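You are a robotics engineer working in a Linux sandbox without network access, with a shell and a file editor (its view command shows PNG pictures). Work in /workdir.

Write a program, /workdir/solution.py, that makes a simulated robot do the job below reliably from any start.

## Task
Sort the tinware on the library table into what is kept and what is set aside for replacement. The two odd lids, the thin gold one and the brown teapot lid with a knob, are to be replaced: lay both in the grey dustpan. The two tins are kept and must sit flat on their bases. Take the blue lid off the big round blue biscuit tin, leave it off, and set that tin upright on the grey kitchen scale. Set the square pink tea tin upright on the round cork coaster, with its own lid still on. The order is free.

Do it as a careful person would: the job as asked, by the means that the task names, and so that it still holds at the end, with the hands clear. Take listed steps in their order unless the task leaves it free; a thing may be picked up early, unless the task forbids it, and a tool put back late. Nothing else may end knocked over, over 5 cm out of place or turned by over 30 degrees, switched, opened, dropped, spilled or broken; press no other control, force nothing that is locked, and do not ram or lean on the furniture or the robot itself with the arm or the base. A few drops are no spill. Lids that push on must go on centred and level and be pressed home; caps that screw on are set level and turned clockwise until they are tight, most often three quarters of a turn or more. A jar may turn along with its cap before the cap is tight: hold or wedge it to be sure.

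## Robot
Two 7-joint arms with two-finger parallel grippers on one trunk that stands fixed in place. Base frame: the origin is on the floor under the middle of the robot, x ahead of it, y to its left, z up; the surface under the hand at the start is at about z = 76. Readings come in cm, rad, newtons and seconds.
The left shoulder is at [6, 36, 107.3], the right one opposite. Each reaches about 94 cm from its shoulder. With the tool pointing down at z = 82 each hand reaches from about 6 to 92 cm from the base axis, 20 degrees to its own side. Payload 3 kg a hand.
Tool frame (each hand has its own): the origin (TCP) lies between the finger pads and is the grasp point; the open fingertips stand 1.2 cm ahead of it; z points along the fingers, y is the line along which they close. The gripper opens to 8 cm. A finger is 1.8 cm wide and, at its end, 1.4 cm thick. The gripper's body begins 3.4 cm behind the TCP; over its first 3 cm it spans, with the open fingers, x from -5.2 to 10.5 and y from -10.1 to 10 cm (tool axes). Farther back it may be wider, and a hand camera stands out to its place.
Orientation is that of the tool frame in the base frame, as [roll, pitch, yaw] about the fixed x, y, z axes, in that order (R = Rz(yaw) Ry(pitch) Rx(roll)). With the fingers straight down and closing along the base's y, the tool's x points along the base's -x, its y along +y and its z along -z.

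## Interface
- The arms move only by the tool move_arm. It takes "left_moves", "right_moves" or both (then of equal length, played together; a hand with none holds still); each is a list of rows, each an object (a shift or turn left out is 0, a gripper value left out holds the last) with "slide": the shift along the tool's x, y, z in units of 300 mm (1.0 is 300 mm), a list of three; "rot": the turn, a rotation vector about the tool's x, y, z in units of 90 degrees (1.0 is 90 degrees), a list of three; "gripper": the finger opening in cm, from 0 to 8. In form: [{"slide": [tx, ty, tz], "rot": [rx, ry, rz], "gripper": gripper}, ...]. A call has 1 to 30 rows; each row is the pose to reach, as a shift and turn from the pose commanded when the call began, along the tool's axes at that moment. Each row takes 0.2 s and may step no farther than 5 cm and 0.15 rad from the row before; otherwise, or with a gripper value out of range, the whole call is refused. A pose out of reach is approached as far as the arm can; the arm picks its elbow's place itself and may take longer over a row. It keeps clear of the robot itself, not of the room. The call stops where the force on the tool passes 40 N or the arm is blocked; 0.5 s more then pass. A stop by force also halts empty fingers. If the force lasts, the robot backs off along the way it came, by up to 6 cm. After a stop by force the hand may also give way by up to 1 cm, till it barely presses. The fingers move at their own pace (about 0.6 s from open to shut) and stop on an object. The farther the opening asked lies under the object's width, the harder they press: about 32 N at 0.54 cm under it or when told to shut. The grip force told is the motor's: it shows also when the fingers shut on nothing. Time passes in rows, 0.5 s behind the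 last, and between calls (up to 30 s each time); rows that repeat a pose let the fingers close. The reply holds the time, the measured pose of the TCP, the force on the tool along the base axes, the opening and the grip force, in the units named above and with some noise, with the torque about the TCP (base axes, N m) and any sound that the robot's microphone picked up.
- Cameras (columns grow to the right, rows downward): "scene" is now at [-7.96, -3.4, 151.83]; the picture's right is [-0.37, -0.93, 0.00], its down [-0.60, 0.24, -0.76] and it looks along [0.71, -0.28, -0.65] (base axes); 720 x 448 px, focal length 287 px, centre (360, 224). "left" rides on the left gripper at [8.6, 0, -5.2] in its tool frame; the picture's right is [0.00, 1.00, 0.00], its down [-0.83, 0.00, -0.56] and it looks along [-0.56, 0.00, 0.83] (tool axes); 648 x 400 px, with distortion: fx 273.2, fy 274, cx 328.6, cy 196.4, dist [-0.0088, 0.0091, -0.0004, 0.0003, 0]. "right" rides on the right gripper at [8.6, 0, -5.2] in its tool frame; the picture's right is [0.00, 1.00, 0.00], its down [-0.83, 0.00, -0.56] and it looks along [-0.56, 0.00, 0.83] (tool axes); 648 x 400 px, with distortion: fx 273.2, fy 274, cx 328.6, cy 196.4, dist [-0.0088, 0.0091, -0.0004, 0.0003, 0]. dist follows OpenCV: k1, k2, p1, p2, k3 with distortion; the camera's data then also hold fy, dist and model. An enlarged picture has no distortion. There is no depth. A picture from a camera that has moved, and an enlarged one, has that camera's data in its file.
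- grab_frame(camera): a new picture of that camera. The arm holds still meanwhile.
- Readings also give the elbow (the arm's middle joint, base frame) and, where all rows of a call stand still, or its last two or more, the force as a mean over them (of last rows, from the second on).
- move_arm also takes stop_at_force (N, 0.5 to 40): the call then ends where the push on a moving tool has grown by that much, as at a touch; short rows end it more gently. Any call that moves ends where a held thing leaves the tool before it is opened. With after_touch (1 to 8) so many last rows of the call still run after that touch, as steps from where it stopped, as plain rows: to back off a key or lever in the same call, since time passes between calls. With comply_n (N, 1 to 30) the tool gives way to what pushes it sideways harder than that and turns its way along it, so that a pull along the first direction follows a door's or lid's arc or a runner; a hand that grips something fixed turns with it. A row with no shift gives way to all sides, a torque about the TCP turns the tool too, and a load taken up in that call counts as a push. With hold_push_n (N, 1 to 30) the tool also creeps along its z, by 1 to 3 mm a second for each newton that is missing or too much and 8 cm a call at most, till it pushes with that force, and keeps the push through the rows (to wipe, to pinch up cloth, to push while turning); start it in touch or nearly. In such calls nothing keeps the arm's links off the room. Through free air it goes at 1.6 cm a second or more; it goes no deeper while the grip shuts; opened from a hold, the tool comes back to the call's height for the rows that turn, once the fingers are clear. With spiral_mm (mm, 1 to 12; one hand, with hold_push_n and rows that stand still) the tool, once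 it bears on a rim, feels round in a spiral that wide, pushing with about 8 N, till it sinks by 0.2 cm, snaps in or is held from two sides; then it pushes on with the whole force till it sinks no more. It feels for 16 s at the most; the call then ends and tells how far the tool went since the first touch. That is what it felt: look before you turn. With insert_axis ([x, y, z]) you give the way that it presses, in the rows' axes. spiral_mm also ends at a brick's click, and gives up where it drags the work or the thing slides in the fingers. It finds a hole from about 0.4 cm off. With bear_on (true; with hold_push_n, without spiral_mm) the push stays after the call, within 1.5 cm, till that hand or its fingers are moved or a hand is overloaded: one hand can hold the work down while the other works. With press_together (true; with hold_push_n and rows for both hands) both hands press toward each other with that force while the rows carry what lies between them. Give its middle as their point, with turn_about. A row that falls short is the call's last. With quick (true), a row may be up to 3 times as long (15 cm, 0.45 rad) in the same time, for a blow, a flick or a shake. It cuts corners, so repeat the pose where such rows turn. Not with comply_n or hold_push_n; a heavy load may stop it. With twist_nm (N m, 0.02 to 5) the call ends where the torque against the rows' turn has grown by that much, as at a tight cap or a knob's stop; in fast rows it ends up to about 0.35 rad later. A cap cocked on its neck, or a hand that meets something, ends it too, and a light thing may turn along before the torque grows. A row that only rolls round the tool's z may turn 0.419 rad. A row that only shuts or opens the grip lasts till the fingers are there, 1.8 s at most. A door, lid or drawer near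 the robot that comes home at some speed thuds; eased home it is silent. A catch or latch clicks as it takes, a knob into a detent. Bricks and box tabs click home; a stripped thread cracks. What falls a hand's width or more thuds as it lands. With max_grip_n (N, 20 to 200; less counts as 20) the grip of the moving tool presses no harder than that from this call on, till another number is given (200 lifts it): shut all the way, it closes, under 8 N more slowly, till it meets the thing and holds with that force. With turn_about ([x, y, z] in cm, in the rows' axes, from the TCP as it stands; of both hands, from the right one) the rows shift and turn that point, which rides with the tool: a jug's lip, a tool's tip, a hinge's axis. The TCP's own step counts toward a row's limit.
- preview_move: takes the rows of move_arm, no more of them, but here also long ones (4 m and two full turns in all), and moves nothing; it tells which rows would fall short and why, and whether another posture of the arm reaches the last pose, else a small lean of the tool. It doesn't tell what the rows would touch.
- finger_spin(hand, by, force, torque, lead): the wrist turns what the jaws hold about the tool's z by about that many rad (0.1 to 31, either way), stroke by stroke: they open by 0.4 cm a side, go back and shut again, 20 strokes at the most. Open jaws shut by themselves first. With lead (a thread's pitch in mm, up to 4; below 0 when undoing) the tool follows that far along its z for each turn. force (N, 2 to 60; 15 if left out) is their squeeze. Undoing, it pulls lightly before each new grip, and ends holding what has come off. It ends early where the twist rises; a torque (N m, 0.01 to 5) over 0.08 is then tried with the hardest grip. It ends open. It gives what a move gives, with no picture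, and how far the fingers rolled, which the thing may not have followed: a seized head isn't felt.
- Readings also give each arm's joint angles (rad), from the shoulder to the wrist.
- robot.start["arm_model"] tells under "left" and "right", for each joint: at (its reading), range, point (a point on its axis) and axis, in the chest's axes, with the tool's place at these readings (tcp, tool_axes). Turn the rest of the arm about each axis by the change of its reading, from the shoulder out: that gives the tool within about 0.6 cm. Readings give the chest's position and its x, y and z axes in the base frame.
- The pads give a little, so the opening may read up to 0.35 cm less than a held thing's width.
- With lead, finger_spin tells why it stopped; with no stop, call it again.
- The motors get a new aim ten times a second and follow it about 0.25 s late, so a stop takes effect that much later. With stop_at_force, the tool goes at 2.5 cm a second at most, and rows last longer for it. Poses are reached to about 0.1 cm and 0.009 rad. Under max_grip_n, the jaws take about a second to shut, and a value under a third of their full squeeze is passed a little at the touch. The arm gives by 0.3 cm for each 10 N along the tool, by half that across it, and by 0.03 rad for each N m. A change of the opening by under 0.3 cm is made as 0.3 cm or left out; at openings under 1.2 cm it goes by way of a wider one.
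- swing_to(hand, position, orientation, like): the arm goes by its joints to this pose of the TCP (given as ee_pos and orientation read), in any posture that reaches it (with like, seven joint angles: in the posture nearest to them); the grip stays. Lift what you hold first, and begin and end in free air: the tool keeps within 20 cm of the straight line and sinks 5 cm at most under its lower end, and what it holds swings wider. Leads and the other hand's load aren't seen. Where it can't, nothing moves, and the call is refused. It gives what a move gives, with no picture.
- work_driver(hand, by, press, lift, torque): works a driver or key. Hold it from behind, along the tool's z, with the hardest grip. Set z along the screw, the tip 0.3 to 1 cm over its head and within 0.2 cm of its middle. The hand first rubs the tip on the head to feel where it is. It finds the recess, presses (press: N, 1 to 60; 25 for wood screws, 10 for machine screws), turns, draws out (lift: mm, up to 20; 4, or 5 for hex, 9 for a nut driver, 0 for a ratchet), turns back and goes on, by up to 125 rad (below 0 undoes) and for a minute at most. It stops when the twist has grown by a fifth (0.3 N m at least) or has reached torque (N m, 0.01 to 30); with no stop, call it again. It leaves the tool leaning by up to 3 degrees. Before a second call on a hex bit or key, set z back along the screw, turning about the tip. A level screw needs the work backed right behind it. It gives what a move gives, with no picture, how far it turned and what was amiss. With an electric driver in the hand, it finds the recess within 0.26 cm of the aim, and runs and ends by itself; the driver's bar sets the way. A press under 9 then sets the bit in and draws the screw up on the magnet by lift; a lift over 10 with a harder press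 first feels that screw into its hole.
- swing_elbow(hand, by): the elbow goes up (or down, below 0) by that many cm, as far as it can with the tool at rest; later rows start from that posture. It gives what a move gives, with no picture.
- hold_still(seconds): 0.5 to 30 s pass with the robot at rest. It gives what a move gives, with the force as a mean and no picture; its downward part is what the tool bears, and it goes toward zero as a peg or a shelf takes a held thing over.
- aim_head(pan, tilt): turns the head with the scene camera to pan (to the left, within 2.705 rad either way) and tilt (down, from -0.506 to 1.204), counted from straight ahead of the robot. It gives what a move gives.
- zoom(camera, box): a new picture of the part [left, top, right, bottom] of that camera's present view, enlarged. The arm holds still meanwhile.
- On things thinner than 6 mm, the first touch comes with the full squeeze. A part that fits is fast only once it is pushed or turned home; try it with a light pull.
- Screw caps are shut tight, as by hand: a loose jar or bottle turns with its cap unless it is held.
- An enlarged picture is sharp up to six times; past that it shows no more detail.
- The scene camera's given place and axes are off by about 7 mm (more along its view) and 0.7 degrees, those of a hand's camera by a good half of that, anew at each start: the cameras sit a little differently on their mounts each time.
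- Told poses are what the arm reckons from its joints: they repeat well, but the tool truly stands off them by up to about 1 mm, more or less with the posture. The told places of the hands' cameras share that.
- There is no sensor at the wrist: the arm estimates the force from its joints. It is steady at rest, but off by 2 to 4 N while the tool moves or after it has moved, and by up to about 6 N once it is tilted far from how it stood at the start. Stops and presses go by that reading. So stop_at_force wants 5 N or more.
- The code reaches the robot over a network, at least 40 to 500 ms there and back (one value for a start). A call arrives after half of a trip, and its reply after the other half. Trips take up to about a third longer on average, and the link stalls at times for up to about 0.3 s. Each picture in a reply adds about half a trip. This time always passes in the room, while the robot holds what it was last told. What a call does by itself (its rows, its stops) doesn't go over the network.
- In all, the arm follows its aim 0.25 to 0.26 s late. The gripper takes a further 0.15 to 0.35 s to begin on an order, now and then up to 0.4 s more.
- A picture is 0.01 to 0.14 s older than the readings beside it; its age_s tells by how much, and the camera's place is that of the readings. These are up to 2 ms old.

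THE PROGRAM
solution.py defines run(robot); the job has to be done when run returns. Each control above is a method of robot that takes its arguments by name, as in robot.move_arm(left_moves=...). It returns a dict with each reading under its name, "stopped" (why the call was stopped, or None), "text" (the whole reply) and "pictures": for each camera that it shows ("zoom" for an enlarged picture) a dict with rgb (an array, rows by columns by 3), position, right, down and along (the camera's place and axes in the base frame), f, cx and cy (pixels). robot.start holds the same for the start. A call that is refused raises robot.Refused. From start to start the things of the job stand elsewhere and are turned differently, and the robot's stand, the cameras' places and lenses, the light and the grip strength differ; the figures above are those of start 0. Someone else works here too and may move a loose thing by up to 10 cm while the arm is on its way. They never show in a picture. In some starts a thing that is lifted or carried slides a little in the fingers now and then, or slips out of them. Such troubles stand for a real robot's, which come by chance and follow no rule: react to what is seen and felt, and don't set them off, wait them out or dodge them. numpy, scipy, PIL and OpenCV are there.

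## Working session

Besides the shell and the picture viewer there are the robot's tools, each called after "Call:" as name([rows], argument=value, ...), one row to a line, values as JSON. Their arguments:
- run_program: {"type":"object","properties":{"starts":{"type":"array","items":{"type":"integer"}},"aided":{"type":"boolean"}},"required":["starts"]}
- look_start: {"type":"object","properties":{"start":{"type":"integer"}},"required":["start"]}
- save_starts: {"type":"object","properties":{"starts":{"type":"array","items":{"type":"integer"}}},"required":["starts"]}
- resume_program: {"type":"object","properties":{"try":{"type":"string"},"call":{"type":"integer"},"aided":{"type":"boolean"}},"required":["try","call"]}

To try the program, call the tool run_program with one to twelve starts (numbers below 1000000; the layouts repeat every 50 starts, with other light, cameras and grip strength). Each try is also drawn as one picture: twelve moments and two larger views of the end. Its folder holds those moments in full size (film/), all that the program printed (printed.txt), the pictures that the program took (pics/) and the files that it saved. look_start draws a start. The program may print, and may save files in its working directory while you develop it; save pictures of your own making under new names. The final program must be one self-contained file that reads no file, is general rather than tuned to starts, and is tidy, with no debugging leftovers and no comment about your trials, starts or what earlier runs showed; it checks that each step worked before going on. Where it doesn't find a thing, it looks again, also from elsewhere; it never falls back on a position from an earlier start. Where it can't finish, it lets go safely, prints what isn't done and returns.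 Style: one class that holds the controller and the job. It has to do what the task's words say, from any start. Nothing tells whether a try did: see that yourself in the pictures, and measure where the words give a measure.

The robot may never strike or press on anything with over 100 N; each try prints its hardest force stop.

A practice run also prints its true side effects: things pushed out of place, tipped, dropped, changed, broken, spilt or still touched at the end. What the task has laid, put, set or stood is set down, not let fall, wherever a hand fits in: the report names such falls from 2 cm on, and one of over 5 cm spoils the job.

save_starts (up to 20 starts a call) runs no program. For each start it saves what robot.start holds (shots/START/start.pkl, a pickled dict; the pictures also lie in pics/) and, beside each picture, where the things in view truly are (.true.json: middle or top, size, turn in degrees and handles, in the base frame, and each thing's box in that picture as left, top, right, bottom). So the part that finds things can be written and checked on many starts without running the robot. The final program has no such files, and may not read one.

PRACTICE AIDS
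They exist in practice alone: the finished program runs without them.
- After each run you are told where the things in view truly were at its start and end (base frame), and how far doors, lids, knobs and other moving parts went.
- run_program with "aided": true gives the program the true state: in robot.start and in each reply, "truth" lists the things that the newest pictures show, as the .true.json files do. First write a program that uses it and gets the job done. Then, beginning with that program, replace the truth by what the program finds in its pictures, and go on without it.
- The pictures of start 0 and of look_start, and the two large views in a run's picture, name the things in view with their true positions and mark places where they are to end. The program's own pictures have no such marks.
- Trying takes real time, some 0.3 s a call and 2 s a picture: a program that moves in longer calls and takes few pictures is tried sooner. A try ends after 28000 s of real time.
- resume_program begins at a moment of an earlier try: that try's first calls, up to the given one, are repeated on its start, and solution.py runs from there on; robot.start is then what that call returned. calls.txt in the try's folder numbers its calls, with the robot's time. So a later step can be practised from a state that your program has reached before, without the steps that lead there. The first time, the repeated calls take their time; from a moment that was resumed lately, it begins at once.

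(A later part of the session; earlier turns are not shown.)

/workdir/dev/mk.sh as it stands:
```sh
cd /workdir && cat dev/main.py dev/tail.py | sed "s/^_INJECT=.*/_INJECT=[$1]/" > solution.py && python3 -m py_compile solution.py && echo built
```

```bash
cd /workdir && sed -n 520,1100p dev/main.py
```

```text
                     for turn in np.linspace(0, 2 * np.pi, int(6 + 12 * lean), endpoint=False)]
            perches = [(0, 0, height, 0, 0, 0) for height in (0, 2, 4, 6)]
            poses = (poses[:, None] + (leans + perches)).reshape(-1, 6)
        scores = np.concatenate([self.score(name, views, poses[first:first + 3000], 0.6 * step)
                                 for first in range(0, len(poses), 3000)])
        likeliest = []
        for _ in range(6 if leaning else 3):
            pose = poses[scores.argmax()]
            fitted = self.polish(name, views, pose, step, free=leaning)
            height = self.rest_height(name, fitted[:2])
            if not leaning and abs(height - fitted[2]) > 0.1:
                fitted = self.polish(name, views, np.r_[fitted[:2], height, fitted[3:]], step)
            likeliest.append(fitted)
            near = np.linalg.norm(poses[:, :2] - pose[:2], axis=1) < 2.5
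            scores[near & (np.cos(poses[:, 3] - pose[3]) > 0)] = -1
        return likeliest

    def find(self, name, views, middle, span, leaning=False):
        """Look for a thing and note its pose; a fainter match will do where it is expected."""
        views = [self.prepared(name, view) for view in views]
        poses = self.scan(name, views, middle, span, leaning)
        known = self.at.get(name)
        if known is not None:
            poses.append(self.polish(name, views, known, 0.5))
        scores = [self.score(name, views, pose)[0] for pose in poses]
        stayed = known is not None and scores[-1] > STAYED[name] and np.linalg.norm(poses[-1][:2] - known[:2]) < 1.5
        best = -1 if stayed and scores[-1] > max(scores) - 0.1 else np.argmax(scores)
        if scores[best] > (0.5 if leaning else FOUND[name]):
            self.at[name] = poses[best]
        elif not stayed:
            return False
        self.missing.discard(name)
        return True

    def search(self, name, last):
        """Look from three sides with a hand's camera where the thing was last, then all over the table."""
        spots = list(np.array([(46, 0), (46, -28), (46, 28), (64, -6)]))
        for spot in spots if last is None else [last] + spots:
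            hand = "left" if spot[1] > -5 else "right"
            out = spot - [6, 36 * HANDS[hand]]
            views = []
            for turn in (-1.4, 0, 1.4):
                self.travel(hand, self.hand_pose(*spot, CRUISE, np.arctan2(out[1], out[0]) + turn))
                views.append(self.hand_view(hand))
            self.park(hand)
            found = self.find(name, views, spot, 24 if spot is last else 38)
            if name in LIDS and spot is last:
                # A lid that slipped there may have come to lean on something.
                found |= self.find(name, views, spot, 15, leaning=True)
            if found:
                return

    def survey(self, astray=None):
        """Find every thing anew, the one that went astray from near by, and map all else on the table."""
        for hand in HANDS:
            self.park(hand)
        views = self.head_views()
        lost, last = set(self.missing), {name: pose[:2] for name, pose in self.at.items()}
        for name in OUTLINES:
            if not self.find(name, views, (60, 0), 62):
                self.missing.add(name)
        for name in OUTLINES:
            if name == astray or name in self.missing - lost and not self.covered(name):
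                self.search(name, last.get(name))
        self.missing -= {name for name in self.missing if self.covered(name)}
        self.map_clutter(views)

    def covered(self, name):
        """Whether the thing is a base that lies hidden under what was set on it."""
        return any(JOB[load] == name and load in self.set_down and self.apart(load, name) < 3
                   for load in (TIN, TEA))

    # ------------------------------------------------------------------ planning

    def map_clutter(self, views):
        """Over each place, the height up to which no view shows bare wood or a known thing."""
        masks = []
        for view in views:
            bare = cv2.medianBlur(cv2.inRange(view["tone"], *COLOURS["wood"]), 5)
            for name in set(self.at) - self.missing:
                self.paint(view, bare, self.solid(name, 1.0), 255)
            _, labels, stats, _ = cv2.connectedComponentsWithStats(bare)
            masks.append(np.uint8((bare > 0) & (stats[labels, cv2.CC_STAT_AREA] > 2500)))
        self.clutter = np.full(GRID.shape[:2], TABLE)
        filled = True
        for height in range(26):
            sights = [self.sample(view, mask, self.raised(GRID, TABLE + height))
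                      for view, mask in zip(views, masks)]
            filled &= ~np.any([seen & (bare > 0) for bare, seen in sights], 0)
            self.clutter += filled
        # In front of the table there is no wood either, but nothing stands there.
        self.void = (self.clutter > TABLE) & (GRID[..., 0] < 33)
        self.clutter[self.void] = TABLE

    def relief(self, without):
        """The height of whatever stands at each place, but for the named thing."""
        heights = self.clutter.copy()
        for name in set(self.at) - self.missing - {without}:
            along, across = self.local(name, GRID)
            across, radius = np.abs(across), np.hypot(along, across)
            if name == PAN:
                wall = np.where((along < -7) | (across > 11.3), np.interp(along, [-3, 13.5], [5.2, 0.8]), 0.4)
                top = np.maximum(wall * ((along > -9) & (along < 13.5) & (across < 12.5)),
                                 6.8 * ((along > -21) & (along < -8) & (across < 1.8)))
            elif name == SCALE:
                top = 2.0 * ((np.abs(along + 1.8) < 11.5) & (across < 9))
            else:
                top = (SIZES[name][1] + SIZES[name][0] * np.hypot(*self.at[name][4:])) * (radius <= SIZES[name][0])
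            if name == COVER:
                top[radius < 1.3] += 1.6
            heights = np.where(top > 0, np.maximum(heights, self.at[name][2] + top), heights)
        return heights

    @staticmethod
    def widened(heights, radius):
        line = np.arange(-int(radius), int(radius) + 1)
        return cv2.dilate(heights, np.uint8(np.hypot(*np.meshgrid(line, line)) <= radius))

    @staticmethod
    def under(heights, points):
        return ndimage.map_coordinates(heights, (points[:, :2] - GRID[0, 0]).T, order=0, mode="nearest")

    def headroom(self, heights, pose, opening):
        tips = [(x, side * (opening / 2 + 1.4), 0.3) for x in (-0.9, 0.9) for side in (-1, 1)]
        points = pose[:3] + (GRIPPER_BODY + tips) @ self.tool_axes(pose).T
        return (points[:, 2] - self.under(heights, points)).min()

    def holding(self, plan, foot, yaw):
        """The hand's pose when it holds a thing whose foot has the given place, or place and lean."""
        offset = self.turned(plan["offset"], yaw)
        if len(foot) > 3:
            offset = self.thing_axes(foot * [1, 1, 1, 0, 1, 1]) @ offset
        return self.hand_pose(*(foot[:3] + offset), yaw, plan["tilt"])

    def aside(self, pose, side):
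        return pose + self.hand_pose(*(side * SLIDE * self.way(pose[3])), 0)

    def goals(self, name):
        """The places where the thing's foot may be set down, the best first."""
        if self.leans(name):
            away = self.downhill(name) / np.linalg.norm(self.downhill(name))
            return [self.at[name][:3] + np.r_[(SIZES[name][0] + 0.7) * away, 0.3]]
        if name == COVER:
            bare = ndimage.median_filter(self.relief(COVER), 3) <= TABLE
            room = ndimage.distance_transform_edt(bare & ~self.void)
            wish = self.at[TIN][:2] + [-6, 24]
            cost = np.linalg.norm(GRID - wish, axis=-1) + 10 * np.maximum(0, 13 - room)
            cost += 100 * (np.linalg.norm(GRID - self.at[TIN][:2], axis=-1) < 22)
            return [np.r_[GRID[np.unravel_index(cost.argmin(), cost.shape)], TABLE]]
        base = self.at[JOB[name]]
        goals = [base[:3] + self.turned(place, base[3]) for place in PLACES[JOB[name]]]
        other = {POT: GOLD, GOLD: POT}.get(name)
        if other in self.at:
            gaps = [min(9.3, np.linalg.norm(goal[:2] - self.at[other][:2])) for goal in goals]
            goals = [goal for goal, gap in zip(goals, gaps) if gap == max(gaps)]
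        return goals

    def plans(self, name):
        """Ways to take the thing and to set it down, each with its cost and how cramped it is."""
        thing, grasp, heights = self.at[name], GRASPS[name], self.relief(name)
        near, wide = self.widened(heights, 1), self.widened(heights, 3)
        floor = self.widened(heights, SIZES[name][0] - 0.5)

        def trouble(plan, pose):
            cramped, tight = (max(0, 0.3 - self.headroom(tops, pose, plan["opening"])) for tops in (near, wide))
            strain = max(self.strain(plan["hand"], pose), self.strain(plan["hand"], pose + 4 * UP))
            return np.array([20 * cramped + 0.5 * tight + strain, cramped])

        def access(plan, foot, yaw):
            pose = self.holding(plan, foot, yaw)
            there = trouble(plan, pose)
            if name == TEA:
                return min((*(there + trouble(plan, self.aside(pose, side)) + [side / 4, 0]), side)
                           for side in (-1, 1))
            if foot is thing:
                # A leaning thing is taken with the jaws closing across its slope and the camera facing it.
                there[0] += 20 * abs(thing[4:] @ self.way(yaw)) + 2 * self.downhill(name) @ self.way(yaw)
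            if foot is thing and name == GOLD and self.apart(GOLD, COVER) < 10:
                # A finger that came down on the overhanging side would tip the lid.
                there[0] += 5 * max(0, np.linalg.norm(pose[:2] - self.at[COVER][:2]) - 8.8)
            return (*(2 * there), 0)

        ends = np.arange(-12, 12) * np.pi / 12
        starts = self.wrap(thing[3], np.pi / 2) + np.arange(-2, 3) * np.pi / 2 if name == TEA else ends
        tilts = (0, -0.4, 0.4) if name == POT else (0,)
        plans = []
        for hand, tilt, side in itertools.product(HANDS, tilts, {-grasp["radius"], grasp["radius"]}):
            plan = dict(grasp, hand=hand, tilt=tilt, offset=np.array([0, side, grasp["depth"] + abs(tilt) / 2]))
            takes = {yaw: access(plan, thing, yaw) for yaw in starts}
            for rank, goal in enumerate(self.goals(name)):
                leaves = {yaw: access(plan, goal, yaw) for yaw in ends}
                taken = max(0, self.under(floor, goal[None])[0] - goal[2] - 0.3)
                cost = 100 * taken + 8 * abs(tilt) + rank
                plans += [dict(plan, goal=goal, start=start, end=end, entry=take[2], exit=leave[2],
                               cost=cost + take[0] + leave[0] + 0.8 * abs(end - start),
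                               cramped=taken + take[1] + leave[1])
                          for start, take in takes.items() for end, leave in leaves.items()]
        return plans

    def choose(self, name):
        """The cheapest plan that the arm can follow and that differs from those tried, or None."""
        plans = self.plans(name)
        column = {key: np.array([plan[key] for plan in plans]) for key in ("hand", "start", "end", "cost")}

        def likeness(old):
            turns = sum(np.abs(column[yaw] - old[yaw]) < 0.4 for yaw in ("start", "end"))
            return (column["hand"] == old["hand"]) * (1 + 2 * turns)

        costs = column["cost"] + sum(map(likeness, self.tried[name]))
        for _ in range(30):
            best = costs.argmin()
            if self.feasible(name, plans[best]):
                return plans[best]
            costs += likeness(plans[best])
            costs[best] = np.inf
        return None

    def feasible(self, name, plan):
        hand = plan["hand"]
        take = self.holding(plan, self.at[name], plan["start"])
        leave = self.holding(plan, plan["goal"], plan["end"])
        entry, exit_ = self.aside(take, plan["entry"]), self.aside(leave, plan["exit"])
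        above = [self.within_reach(hand, np.r_[pose[:2], CRUISE, pose[3:]])
                 for pose in ((self.aim[hand] + entry) / 2, entry, (take + leave) / 2, exit_)]
        rows = [self.row(hand, pose) for pose in (*above[:2], entry, take, above[2] - 12 * UP, leave, exit_, above[3])]
        try:
            return "short" not in self.robot.preview_move(**{hand + "_moves": rows})["text"]
        except self.robot.Refused:
            return False

    @staticmethod
    def curves(start, end):
        """Straight, bowed and S-shaped ways between two places, in steps of about 2 cm."""
        line, share = end - start, np.linspace(0, 1, 60)
        across = np.array([-line[1], line[0]]) / max(np.linalg.norm(line), 1)
        for bow, swerve in itertools.product((0, -4, 4, -8, 8, -13, 13, -19, 19), (0, -4, 4, -8, 8)):
            astray = bow * np.sin(np.pi * share) + swerve * np.sin(2 * np.pi * share)
            curve = start + np.outer(share, line) + np.outer(astray, across)
            run = np.r_[0, np.cumsum(np.linalg.norm(np.diff(curve, axis=0), axis=1))]
            marks = np.r_[np.arange(0, run[-1] - 0.3, 2), run[-1]]
            yield np.transpose([np.interp(marks, run, axis) for axis in curve.T])

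    def route(self, name, plan):
        """Poses that carry the thing to its goal low over the table and round what stands on it."""
        hand, heights, clearance = plan["hand"], self.relief(name), plan["clearance"]
        floor, walls = self.widened(heights, SIZES[name][0] + 1.2), self.widened(heights, 1.5)
        # Should the thing slip, it had better not land on another one or near the table's edge.
        hazard = 2 * (floor - TABLE) + 3 * (floor > TABLE) + 10 * self.widened(np.float64(self.void), 9)
        hazard += 300 * self.widened(np.float64(self.void), 3)
        floor += BERTHS.get(name, 0) * (floor > TABLE)
        here = self.aim[hand]
        start = here[:3] - self.turned(plan["offset"], here[3])
        routes = []
        for xy in self.curves(start[:2], plan["goal"][:2]):
            share = np.linspace(0, 1, len(xy))
            feet = np.c_[xy, self.under(floor, xy) + clearance]
            feet[[0, -1], 2] = start[2], plan["goal"][2] + clearance
            poses = np.array([self.holding(plan, foot, here[3] + part * (plan["end"] - here[3]))
                              for foot, part in zip(feet, share)])
            poses[1:-1, 2] += [max(0, 1 - self.headroom(walls, pose, 0)) for pose in poses[1:-1]]
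            gaps = np.abs(np.subtract.outer(*[np.arange(len(share))] * 2))
            poses[:, 2] = (poses[:, 2] - 2.0 * np.maximum(0, gaps - 1)).max(1)
            cost = (poses[:, 2] - plan["offset"][2] - TABLE + 1 + self.under(hazard, xy)).sum()
            routes.append((cost + sum(max(0, self.strain(hand, pose) - 3) for pose in poses), poses))
        return min(routes, key=lambda route: route[0])[1]

    # ------------------------------------------------------------------ handling

    def grasp_pose(self, name, plan):
        turn = self.wrap(self.at[name][3] - plan["start"], np.pi / 2) if name == TEA else 0
        return self.holding(plan, self.at[name], plan["start"] + turn)

    def close_in(self, name, plan):
        """Look twice from just above the thing to refine its pose; tell whether it lies as planned."""
        hand, planned = plan["hand"], self.at[name].copy()
        views = [self.prepared(name, self.hand_view(hand))]
        if not self.find(name, views, planned[:2], 12) or np.linalg.norm(self.at[name][:2] - planned[:2]) > 1.5:
            return False
        if not self.move(hand, self.aside(self.grasp_pose(name, plan), plan["entry"]) + 6 * UP, pace=2):
            return False
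        views.append(self.prepared(name, self.hand_view(hand)))
        level = self.polish(name, views, self.at[name], 0.4)
        leaning = self.polish(name, views, level, 0.8, free=True)
        askew = abs(leaning[2] - level[2]) > 0.9 or np.hypot(*leaning[4:]) > 0.15
        better = self.score(name, views, leaning)[0] > self.score(name, views, level)[0] + 0.1
        self.at[name] = leaning if askew and better else level
        return not self.leans(name) and all(self.shows(name, view, self.at[name]) for view in views)

    def descend(self, name, plan):
        """Lower the open fingers to the height of the grasp; tell whether they got there."""
        hand, entry = plan["hand"], self.aside(self.grasp_pose(name, plan), plan["entry"])
        if not self.move(hand, np.r_[entry[:2], entry[2] + 6, entry[3:]], pace=1):
            return False
        if name not in (GOLD, COVER):
            return self.move(hand, entry, pace=0.4, guard=7)
        # These are shallow to take, so the fingertips feel for their tops.
        return -1.25 < self.touch(hand, entry[2], 1.4) < 0.8 and self.move(hand, self.aim[hand] + 0.12 * UP)

    def approach(self, name, plan):
        """Come down on the thing from above; tell whether the fingers are round it."""
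        hand = plan["hand"]
        if not (self.close_in(name, plan) and self.descend(name, plan)
                and self.shows(name, self.prepared(name, self.hand_view(hand)), self.at[name])):
            return False
        return name != TEA or self.move(hand, self.grasp_pose(name, plan), pace=0.4, guard=7)

    def gripping(self, plan):
        least, most = plan["widths"]
        lost = "left the tool" in (self.reading["stopped"] or "")
        return least < self.reading[plan["hand"] + "_width"] < most and not lost

    def seated(self, name, plan):
        """See how the thing sits in the fingers and note that in the plan; tell whether it is safe there."""
        here, view = self.sensed(plan["hand"]), self.prepared(name, self.hand_view(plan["hand"]))
        across, down = (axis.ravel() for axis in np.meshgrid(np.arange(-2.5, 2.55, 0.1),
                                                             np.arange(-0.3, plan["slack"], 0.1)))
        side = np.sign(plan["offset"][1])
        offsets = np.c_[across, side * np.sqrt(np.abs(plan["radius"] ** 2 - across ** 2)), plan["depth"] + down]
        # A wall that has slid down to the fingertips lets the thing droop.
        poses = np.c_[np.zeros((len(down), 4)), np.outer(0.1 * side * np.maximum(0, down - 1.7), self.way(here[3]))]
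        poses[:, :3] = here[:3] - np.einsum("nij,nj->ni", self.thing_axes(poses), self.turned(offsets, here[3]))
        poses[:, 3] = here[3]
        scores = self.score(name, [view], poses, 0.1, 0.1)
        best = (scores - 0.02 * np.linalg.norm(offsets - plan["offset"], axis=1)).argmax()
        if scores[best] < 0.3:
            # The gold lid's rim is too thin to tell by the jaws, so it has to be seen.
            return name != GOLD
        plan["offset"] = offsets[best]
        return down[best] < 1.65

    def in_hand(self, name, plan):
        """Tell whether the thing is safely held, and note where it is or where it was lost."""
        held = self.gripping(plan) and (not plan["slack"] or self.seated(name, plan))
        here = self.sensed(plan["hand"])
        self.at[name] = np.r_[here[:3] - self.turned(plan["offset"], here[3]), here[3], 0, 0]
        return held

    def carry(self, name, plan):
        """Bring the held thing over its goal; tell whether it got there."""
        hand, depth = plan["hand"], plan["offset"][2]
        if np.linalg.norm(self.at[name][:2] - plan["goal"][:2]) < 2.5:
            return True
        poses = self.route(name, plan)
        # A tin that slides in the fingers may drag unfelt, so its hold is looked at every few cm.
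        legs, pace = (1, 3.0) if name in LIDS else (len(poses) // 2, 1.2)
        for leg in np.array_split(poses, legs):
            sag = max(0, plan["offset"][2] - depth)
            if name == TIN:
                # The tin droops when it slides or when it spreads the fingers.
                sag = 1.5 * sag + max(0, 11 * (self.reading[hand + "_width"] - 0.35))
            if not (self.move(hand, *(leg + sag * UP), pace=pace) and self.in_hand(name, plan)):
                return False
        return True

    def lower(self, plan):
        """Bring the held thing down onto its goal; tell whether it rests there."""
        hand = plan["hand"]
        pose = self.holding(plan, plan["goal"], plan["end"])
        self.move(hand, np.r_[pose[:2], self.aim[hand][2], pose[3:]], pace=0.5, guard=8)
        return np.linalg.norm(self.aim[hand][:2] - pose[:2]) < 1.5 and self.touch(hand, pose[2], 1.3) < 1.5

    def let_go(self, name, plan):
        """Open the fingers and take the hand clear; tell whether the thing stayed behind."""
        hand = plan["hand"]
        if name != TEA:
            self.grip(hand, plan["opening"])
        elif self.reading[hand + "_width"] > 5:
            self.grip(hand, plan["opening"])
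            pose = self.aim[hand].copy()
            pose[2] = min(pose[2], self.rest_height(TEA, pose[:2]) + plan["depth"])
            self.move(hand, pose, pace=0.2, guard=6)
            self.move(hand, self.aside(self.aim[hand], plan["exit"]), pace=0.6)
            # A tin that stands askew may jam between the open jaws and come along.
            self.grip(hand, 0)
            if self.gripping(plan):
                return False
        self.at[name][2:] = self.rest_height(name, self.at[name][:2]), self.at[name][3], 0, 0
        self.move(hand, self.aim[hand] + 4.5 * UP, pace=1)
        return True

    def deliver(self, name, plan):
        """Carry the held thing to the plan's goal and leave it there; tell whether that worked."""
        if not (self.carry(name, plan) and self.lower(plan)):
            return False
        self.at[name] = np.r_[plan["goal"], plan["end"], 0, 0]
        return self.let_go(name, plan)

    def lay_flat(self, name, plan):
        """Draw a leaning lid off what props it up, and let it settle."""
        hand = plan["hand"]
        self.descend(name, plan)
        self.grip(hand, 0)
        self.move(hand, self.aim[hand] + self.hand_pose(*(plan["goal"] - self.at[name][:3])), pace=0.5, guard=8)
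        self.at[name][:2] = plan["goal"][:2]
        self.let_go(name, plan)

    def transfer(self, name, plan):
        """Take the thing under the hand to its place; however it goes, the hand ends empty and clear."""
        hand = plan["hand"]
        if not self.approach(name, plan):
            if name == TEA and self.aim[hand][2] < self.at[TEA][2] + 12:
                self.move(hand, self.aside(self.aim[hand], plan["entry"]), pace=0.6, guard=10)
            return
        back = dict(goal=self.at[name][:3].copy(), end=self.aim[hand][3], exit=plan["entry"])
        self.grip(hand, 0)
        if self.gripping(plan):
            self.move(hand, self.aim[hand] + plan["clearance"] * UP, pace=0.4)
        if self.in_hand(name, plan) and self.deliver(name, plan):
            self.set_down.add(name)
        else:
            self.put_back(name, dict(plan, **back))

    def put_back(self, name, plan):
        """Return what is still held to where it was taken, or else set it down on the spot."""
        for _ in range(3):
            if self.in_hand(name, plan) and self.deliver(name, plan):
                return
            if self.gripping(plan):
                self.touch(plan["hand"], self.rest_height(name, self.at[name][:2]) + plan["offset"][2], 1.3)
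            if self.let_go(name, plan):
                return

    # ------------------------------------------------------------------ the job

    def in_place(self, name):
        if name in self.missing or JOB[name] in self.missing:
            return False
        if name == COVER:
            return self.apart(COVER, TIN) > 19
        along, across = self.local(JOB[name], self.at[name][:2])
        if JOB[name] == PAN:
            return -4 < along < 5.5 and abs(across) < 8
        return np.hypot(along, across) < (1.3 if name == TEA else 3.0)

    def due(self, name):
        """Whether the step is still to do, all that it needs is found, and nothing lies on the thing."""
        if name in self.set_down and self.in_place(name):
            return False
        if len(self.tried[name]) >= TRIES or self.missing & {name, JOB[name] or TIN}:
            return False
        return not any(self.at[load][2] > self.at[name][2] + 1 and self.apart(load, name) < SIZES[name][0]
                       for load in set(JOB) - self.missing)

    def next_step(self):
        """The first step that is due and leaves the hand room, or else the least cramped one.

        A step that has failed three times waits for the others, which may clear its way.
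        """
        steps = []
        for name in sorted(filter(self.due, JOB), key=lambda name: len(self.tried[name]) // 3):
            plan = self.choose(name)
            if plan and plan["cramped"] < 0.3:
                return name, plan
            if plan:
                steps.append((name, plan))
        return min(steps, key=lambda step: step[1]["cramped"], default=None)

    def attempt(self, name, plan):
        """One try at a step; the next survey tells whether it worked."""
        self.tried[name].append(plan)
        self.set_down.discard(name)
        self.grip(plan["hand"], plan["opening"])
        if not self.travel(plan["hand"], self.grasp_pose(name, plan) + 14 * UP):
            return
        if self.leans(name):
            self.lay_flat(name, plan)
        else:
            self.transfer(name, plan)

    def run(self):
        self.calibrate()
        self.survey()
        for name, plan in iter(self.next_step, None):
            self.attempt(name, plan)
            self.survey(astray=name if name in LIDS and name not in self.set_down else None)
        undone = [f"the {name} is not " + (f"in its place on the {base}" if base else "off its tin")
                  for name, base in JOB.items() if not self.in_place(name)]
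        print("Not done: " + "; ".join(undone) if undone else "The tinware is sorted.")


def run(robot):
    TinwareSorter(robot).run()
```

```bash
cd /workdir && sh dev/mk.sh && cat dev/tail.py | head -120; cat dev/sum.py
```

```text
built


# ---- development tail: logging only
import pickle as _pk, json as _json, time as _time, traceback as _tb
_KEY={'wax tin lid':GOLD,'teapot lid':POT,'biscuit tin':TIN,'tea tin':TEA,'dustpan':PAN,'kitchen scale pan':SCALE,'coaster':COASTER}
_INJECT=[]
def _log(*a):
    with open('log.txt','a') as f: print(*a,file=f)
def _r(x,n=2): return np.round(np.asarray(x,float),n).tolist()
class _Spy:
    def __init__(s,robot):
        s.r=robot; s.start=robot.start; s.Refused=robot.Refused; s.n=0; s.was=robot.start; s.truth={}; s.pics={}; s.busy=None; s.tag=''; s.note(robot.start)
    def note(s,r):
        for t in r.get('truth',[]):
            n=t['name']
            if n=='dustpan' and 'top' not in t: continue
            k=(COVER if t['size'][0]>15 else 'tealid') if n=='lid' else _KEY.get(n)
            if not k: continue
            p=np.r_[t['top'][:2],TABLE] if 'top' in t else np.r_[t['centre'][:2],t['foot_top_z'][0]]
            p=np.r_[p,np.radians(t['yaw'])+(np.pi/2 if k==SCALE else 0),t.get('tilt',0)]
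            if k in s.truth and k not in(s.busy,'tealid') and np.linalg.norm(p[:3]-s.truth[k][:3])>0.6: _log('  !! moved',k,_r(s.truth[k]),_r(p),'call',s.n,s.tag)
            s.truth[k]=p
        if r.get('pictures') and s.n:
            s.pics[s.n]=dict(tag=s.tag,truth={k:v.tolist() for k,v in s.truth.items()},**{k:_r(r[k],4) for k in r if k.endswith(('_ee_pos','_orientation','_width'))}); _json.dump(s.pics,open('truth.json','w'))
    def __getattr__(s,what):
        def call(**kw):
            was=s.was
            try: r=getattr(s.r,what)(**kw)
            except s.Refused as e: _log('  REFUSED',what,str(e)[:200]); raise
            s.n+=1; s.note(r); s.last=r
            if 'limit' in (r.get('stopped') or ''): _log('  HARD',what,r['stopped'][:120],'call',s.n,s.tag)
            if what=='preview_move' and 'short' in r['text']: _log('  preview',r['text'][:140])
            if what in('swing_to','swing_elbow'): _log('  SWING',what,kw['hand'],r['stopped'],_r(was[kw['hand']+'_joint angles'],1),'->',_r(r[kw['hand']+'_joint angles'],1),r[kw['hand']+'_ee_pos'],'call',s.n)
            if 'left_joint angles' in r: s.was=r
            return r
        return call
class _Dev(TinwareSorter):
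    def err(s,name,p=None):
        t=s.robot.truth.get(name); p=s.at.get(name) if p is None else p
        if t is None or p is None: return 'n/a'
        return _r(p[:3]-t[:3]),*(['yaw',_r(np.degrees(s.wrap(p[3]-t[3],PERIODS[name])),1)] if name in PERIODS and len(p)>3 else []),*(["tilt",float(t[4])] if t[4] else [])
    def carry(s,name,plan):
        if not hasattr(s,'inject'): s.inject=list(_INJECT); s.rng=np.random.default_rng()
        s.fuse=None
        if name in s.inject and np.linalg.norm(s.at[name][:2]-plan['goal'][:2])>2.5:
            P=TinwareSorter.route(s,name,plan); I=np.arange(1,len(P))
            if 'EDGE' in s.inject:
                F=np.array([p[:3]-s.turned(plan['offset'],p[3]) for p in P[1:]])
                if name==COVER: r=np.linalg.norm(F[:,:2]-s.at[TIN][:2],axis=1); I=I[(r>10)&(r<18)]
                elif name==TIN: al,ac=s.local(SCALE,F[:,:2]); I=I[(al>-21)&(al<-11)]
                else:
                    al,ac=s.local(PAN,F[:,:2]); ac=abs(ac); I=I[(np.minimum(np.where(ac<14,abs(al+8),9),np.where((al>-10)&(al<12),abs(ac-12),9))<3.3)]
            if len(I): s.inject.remove(name); s.fuse=int(s.rng.choice(I))
        r=super().carry(name,plan); s.fuse=None; return r
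    def move(s,hand,*path,**kw):
        if getattr(s,'fuse',None) is not None:
            if s.fuse<=len(path):
                super().move(hand,*path[:s.fuse],**kw); s.fuse=None
                s.grip(hand,min(8,s.reading[hand+'_width']+0.8)); s.grip(hand,0)
                s.reading=dict(s.reading,stopped='the held thing left the tool' if s.reading[hand+'_width']<0.1 else None); _log('  INJECT drop at',_r(s.aim[hand]),'call',s.robot.n); return False
            s.fuse-=len(path)
        ok=super().move(hand,*path,**kw)
        if not ok and not(kw.get('guard') and kw.get('pace')==0.1 and 'as much as was asked' in (s.reading['stopped'] or '')):
            _log('  STOP',hand,kw,'at',_r(s.aim[hand]),'to',_r(path[-1]),s.reading['stopped'] or s.reading['text'][:250].replace('\n',' '),'call',s.robot.n,s.robot.tag)
        return ok
    def touch(s,hand,h,sp):
        r=super().touch(hand,h,sp); _log('  touch %.2f'%r); return r
    def fit_mounts(s,m):
        super().fit_mounts(m); _log('mounts',sum(len(p[0][1]) for p in m),*[_r(v) for v in s.mounts.values()])
    def find(s,name,views,middle,span,leaning=False):
        t0=_time.time(); ok=super().find(name,views,middle,span,leaning); t=s.robot.truth.get(name)
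        sc=s.score(name,[s.prepared(name,v) for v in views],s.at[name])[0] if name in s.at else 0
        s.found.append('%s %.2f'%(name,sc))
        if leaning or not ok or (t is not None and np.linalg.norm(s.at[name][:2]-t[:2])>0.8): _log('  FIND',name,*(['LEAN %.0fs'%(_time.time()-t0),name in s.at and _r(np.degrees(s.at[name][4:]),0)] if leaning else []),views[0]['camera'],ok,'%.2f'%sc,s.err(name),'call',s.robot.n,s.robot.tag)
        return ok
    def survey(s,astray=None):
        s.robot.tag='survey'; s.found=[]; super().survey(astray); s.robot.busy=None; _log('survey t=%.0f call %d'%(s.reading['time'],s.robot.n),', '.join(s.found),s.missing or '')
        cv2.imwrite('relief_%03d.png'%s.robot.n,np.uint8(np.clip((s.relief(None)-TABLE)*12,0,255))[::-1,::-1])
    def dump(s,what,**kw):
        _pk.dump(dict(at=s.at,clutter=s.clutter,void=s.void,aim=s.aim,mounts=s.mounts,wood=s.wood,missing=s.missing,set_down=s.set_down,truth=s.robot.truth,reading={k:v for k,v in s.reading.items() if k not in('pictures','truth')},**kw),open('%s_%03d.pkl'%(what,s.robot.n),'wb'))
    def hand_view(s,hand):
        v=super().hand_view(hand)
        if s.robot.tag:
            shot=dict(s.robot.last['pictures'][hand]); shot['rgb']=cv2.imencode('.png',np.asarray(shot['rgb']))[1]; s.dump('view',shot=shot,hand=hand,tag=s.robot.tag)
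        return v
    def choose(s,name):
        s.dump('plan',name=name)
        p=super().choose(name); _log('plan',name,p and {k:(p[k] if k=='hand' else _r(p[k])) for k in('hand','tilt','offset','goal','start','end','entry','exit','cost','cramped')}); return p
    def approach(s,name,plan):
        s.robot.tag='approach '+name; ok=super().approach(name,plan); _log('  approach',ok,s.err(name),s.seen(),'call',s.robot.n); s.robot.busy=name; return ok
    def in_hand(s,name,plan):
        s.robot.tag='held '+name; ok=super().in_hand(name,plan); h=plan['hand']; here=s.sensed(h)
        _log('  in_hand',ok,'w',s.reading[h+'_width'],'f',s.reading[h+'_grip_force'],_r(plan['offset']),s.err(name,here[:3]-s.turned(plan['offset'],here[3])) if name in(GOLD,TIN,TEA) else '',s.seen(),'call',s.robot.n); return ok
    def shows(s,name,view,pose):
        sc=s.score(name,[view],pose,doubt=0.1)[0]; ok=super().shows(name,view,pose); s.sh=getattr(s,'sh',[])+['%.2f'%sc+('H' if ok and sc<=0.3 else '')]; return ok
    def lay_flat(s,name,plan):
        s.robot.busy=name; s.robot.tag='flat '+name; super().lay_flat(name,plan); _log('  lay_flat done call',s.robot.n)
    def let_go(s,name,plan):
        if s.robot.tag.startswith('flat'): _log('  flat w',s.reading[plan['hand']+'_width'],s.reading[plan['hand']+'_grip_force'])
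        return super().let_go(name,plan)
    def score(s,name,views,poses,slack=0.15,doubt=1.0):
        r=super().score(name,views,poses,slack,doubt)
        if slack==0.1: s.sh=getattr(s,'sh',[])+['%.2f'%r.max()]
        return r
    def seen(s):
        r=' '.join(getattr(s,'sh',[])); s.sh=[]; return 'shows '+r if r else ''
    def route(s,name,plan):
        P=super().route(name,plan); _log('  route',len(P),'top %.1f'%(P[:,2].max()-plan['offset'][2]-TABLE)); return P
    def run(s):
        if 'LIDSONLY' in _INJECT: s.tried[TIN]=s.tried[TEA]=[None]*TRIES
        super().run(); T=s.robot.truth
        if all(k in T for k in OUTLINES):
            s.at={k:v for k,v in T.items()}
            _log('END',*['%s %s z%.1f t%d'%(k,_r(s.local(b or TIN,T[k][:2]),1),T[k][2],T[k][4]) for k,b in JOB.items()],'tealid',_r(T['tealid'][:3]-T[TEA][:3]) if 'tealid' in T else '')
def run(robot):
    try: _Dev(_Spy(robot)).run()
    except Exception: _log(_tb.format_exc()); raise
import sys,glob,re
for d in sorted(glob.glob('/workdir/runs/%s_*'%sys.argv[1]),key=lambda d:int(d.split('start')[1])):
    print('==',d.split('/')[-1]); nprev=0; plans=[]; touches=[]; shows={}
    try: L=open(d+'/log.txt').read().split('\n')
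    except: continue
    for l in L:
        l=l.strip()
        if l.startswith('preview'): nprev+=1; continue
        if l.startswith('plan'):
            m=re.search(r"plan (\w+).*'hand': '(\w).*'cost': ([-\d.]+)",l); plans.append('%s:%s%.0f'%(m[1],m[2],float(m[3])) if m else l); continue
        if l.startswith('touch'): touches.append(l[6:]); continue
        if l.startswith('approach True') or l.startswith('in_hand True'):
            m=re.search(r'shows ([-\d. ]+)',l); e=re.search(r'\(\[([^\]]*)\]',l)
            big=e and max(abs(float(x)) for x in e[1].split(',')[:2])>0.45 or e and abs(float(e[1].split(',')[2]))>0.9
            if big or (m and min(map(float,m[1].split()))<0.4): print('  ',l[:150])
            continue
        if l.startswith(('mounts','route')) or (l.startswith('survey') and '{' not in l) or not l: continue
        l=re.sub(r"\{.*?\} ","",l,count=1) if l.startswith('STOP') else l
        l=re.sub(r"stopped in (row \d+) \(\w+ hand\): ",r"\1 ",l); l=re.sub(r"; the commanded pose.*? call"," call",l); l=re.sub(r"time: .* call","short call",l)
        if l.startswith('END'): l=re.sub(r' (lid|tin) ',' ',l).replace(' t0','')
        print('  ',l[:200])
    print('   plans',' '.join(plans),'| touches',' '.join(touches),'| previews failed',nprev)
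```

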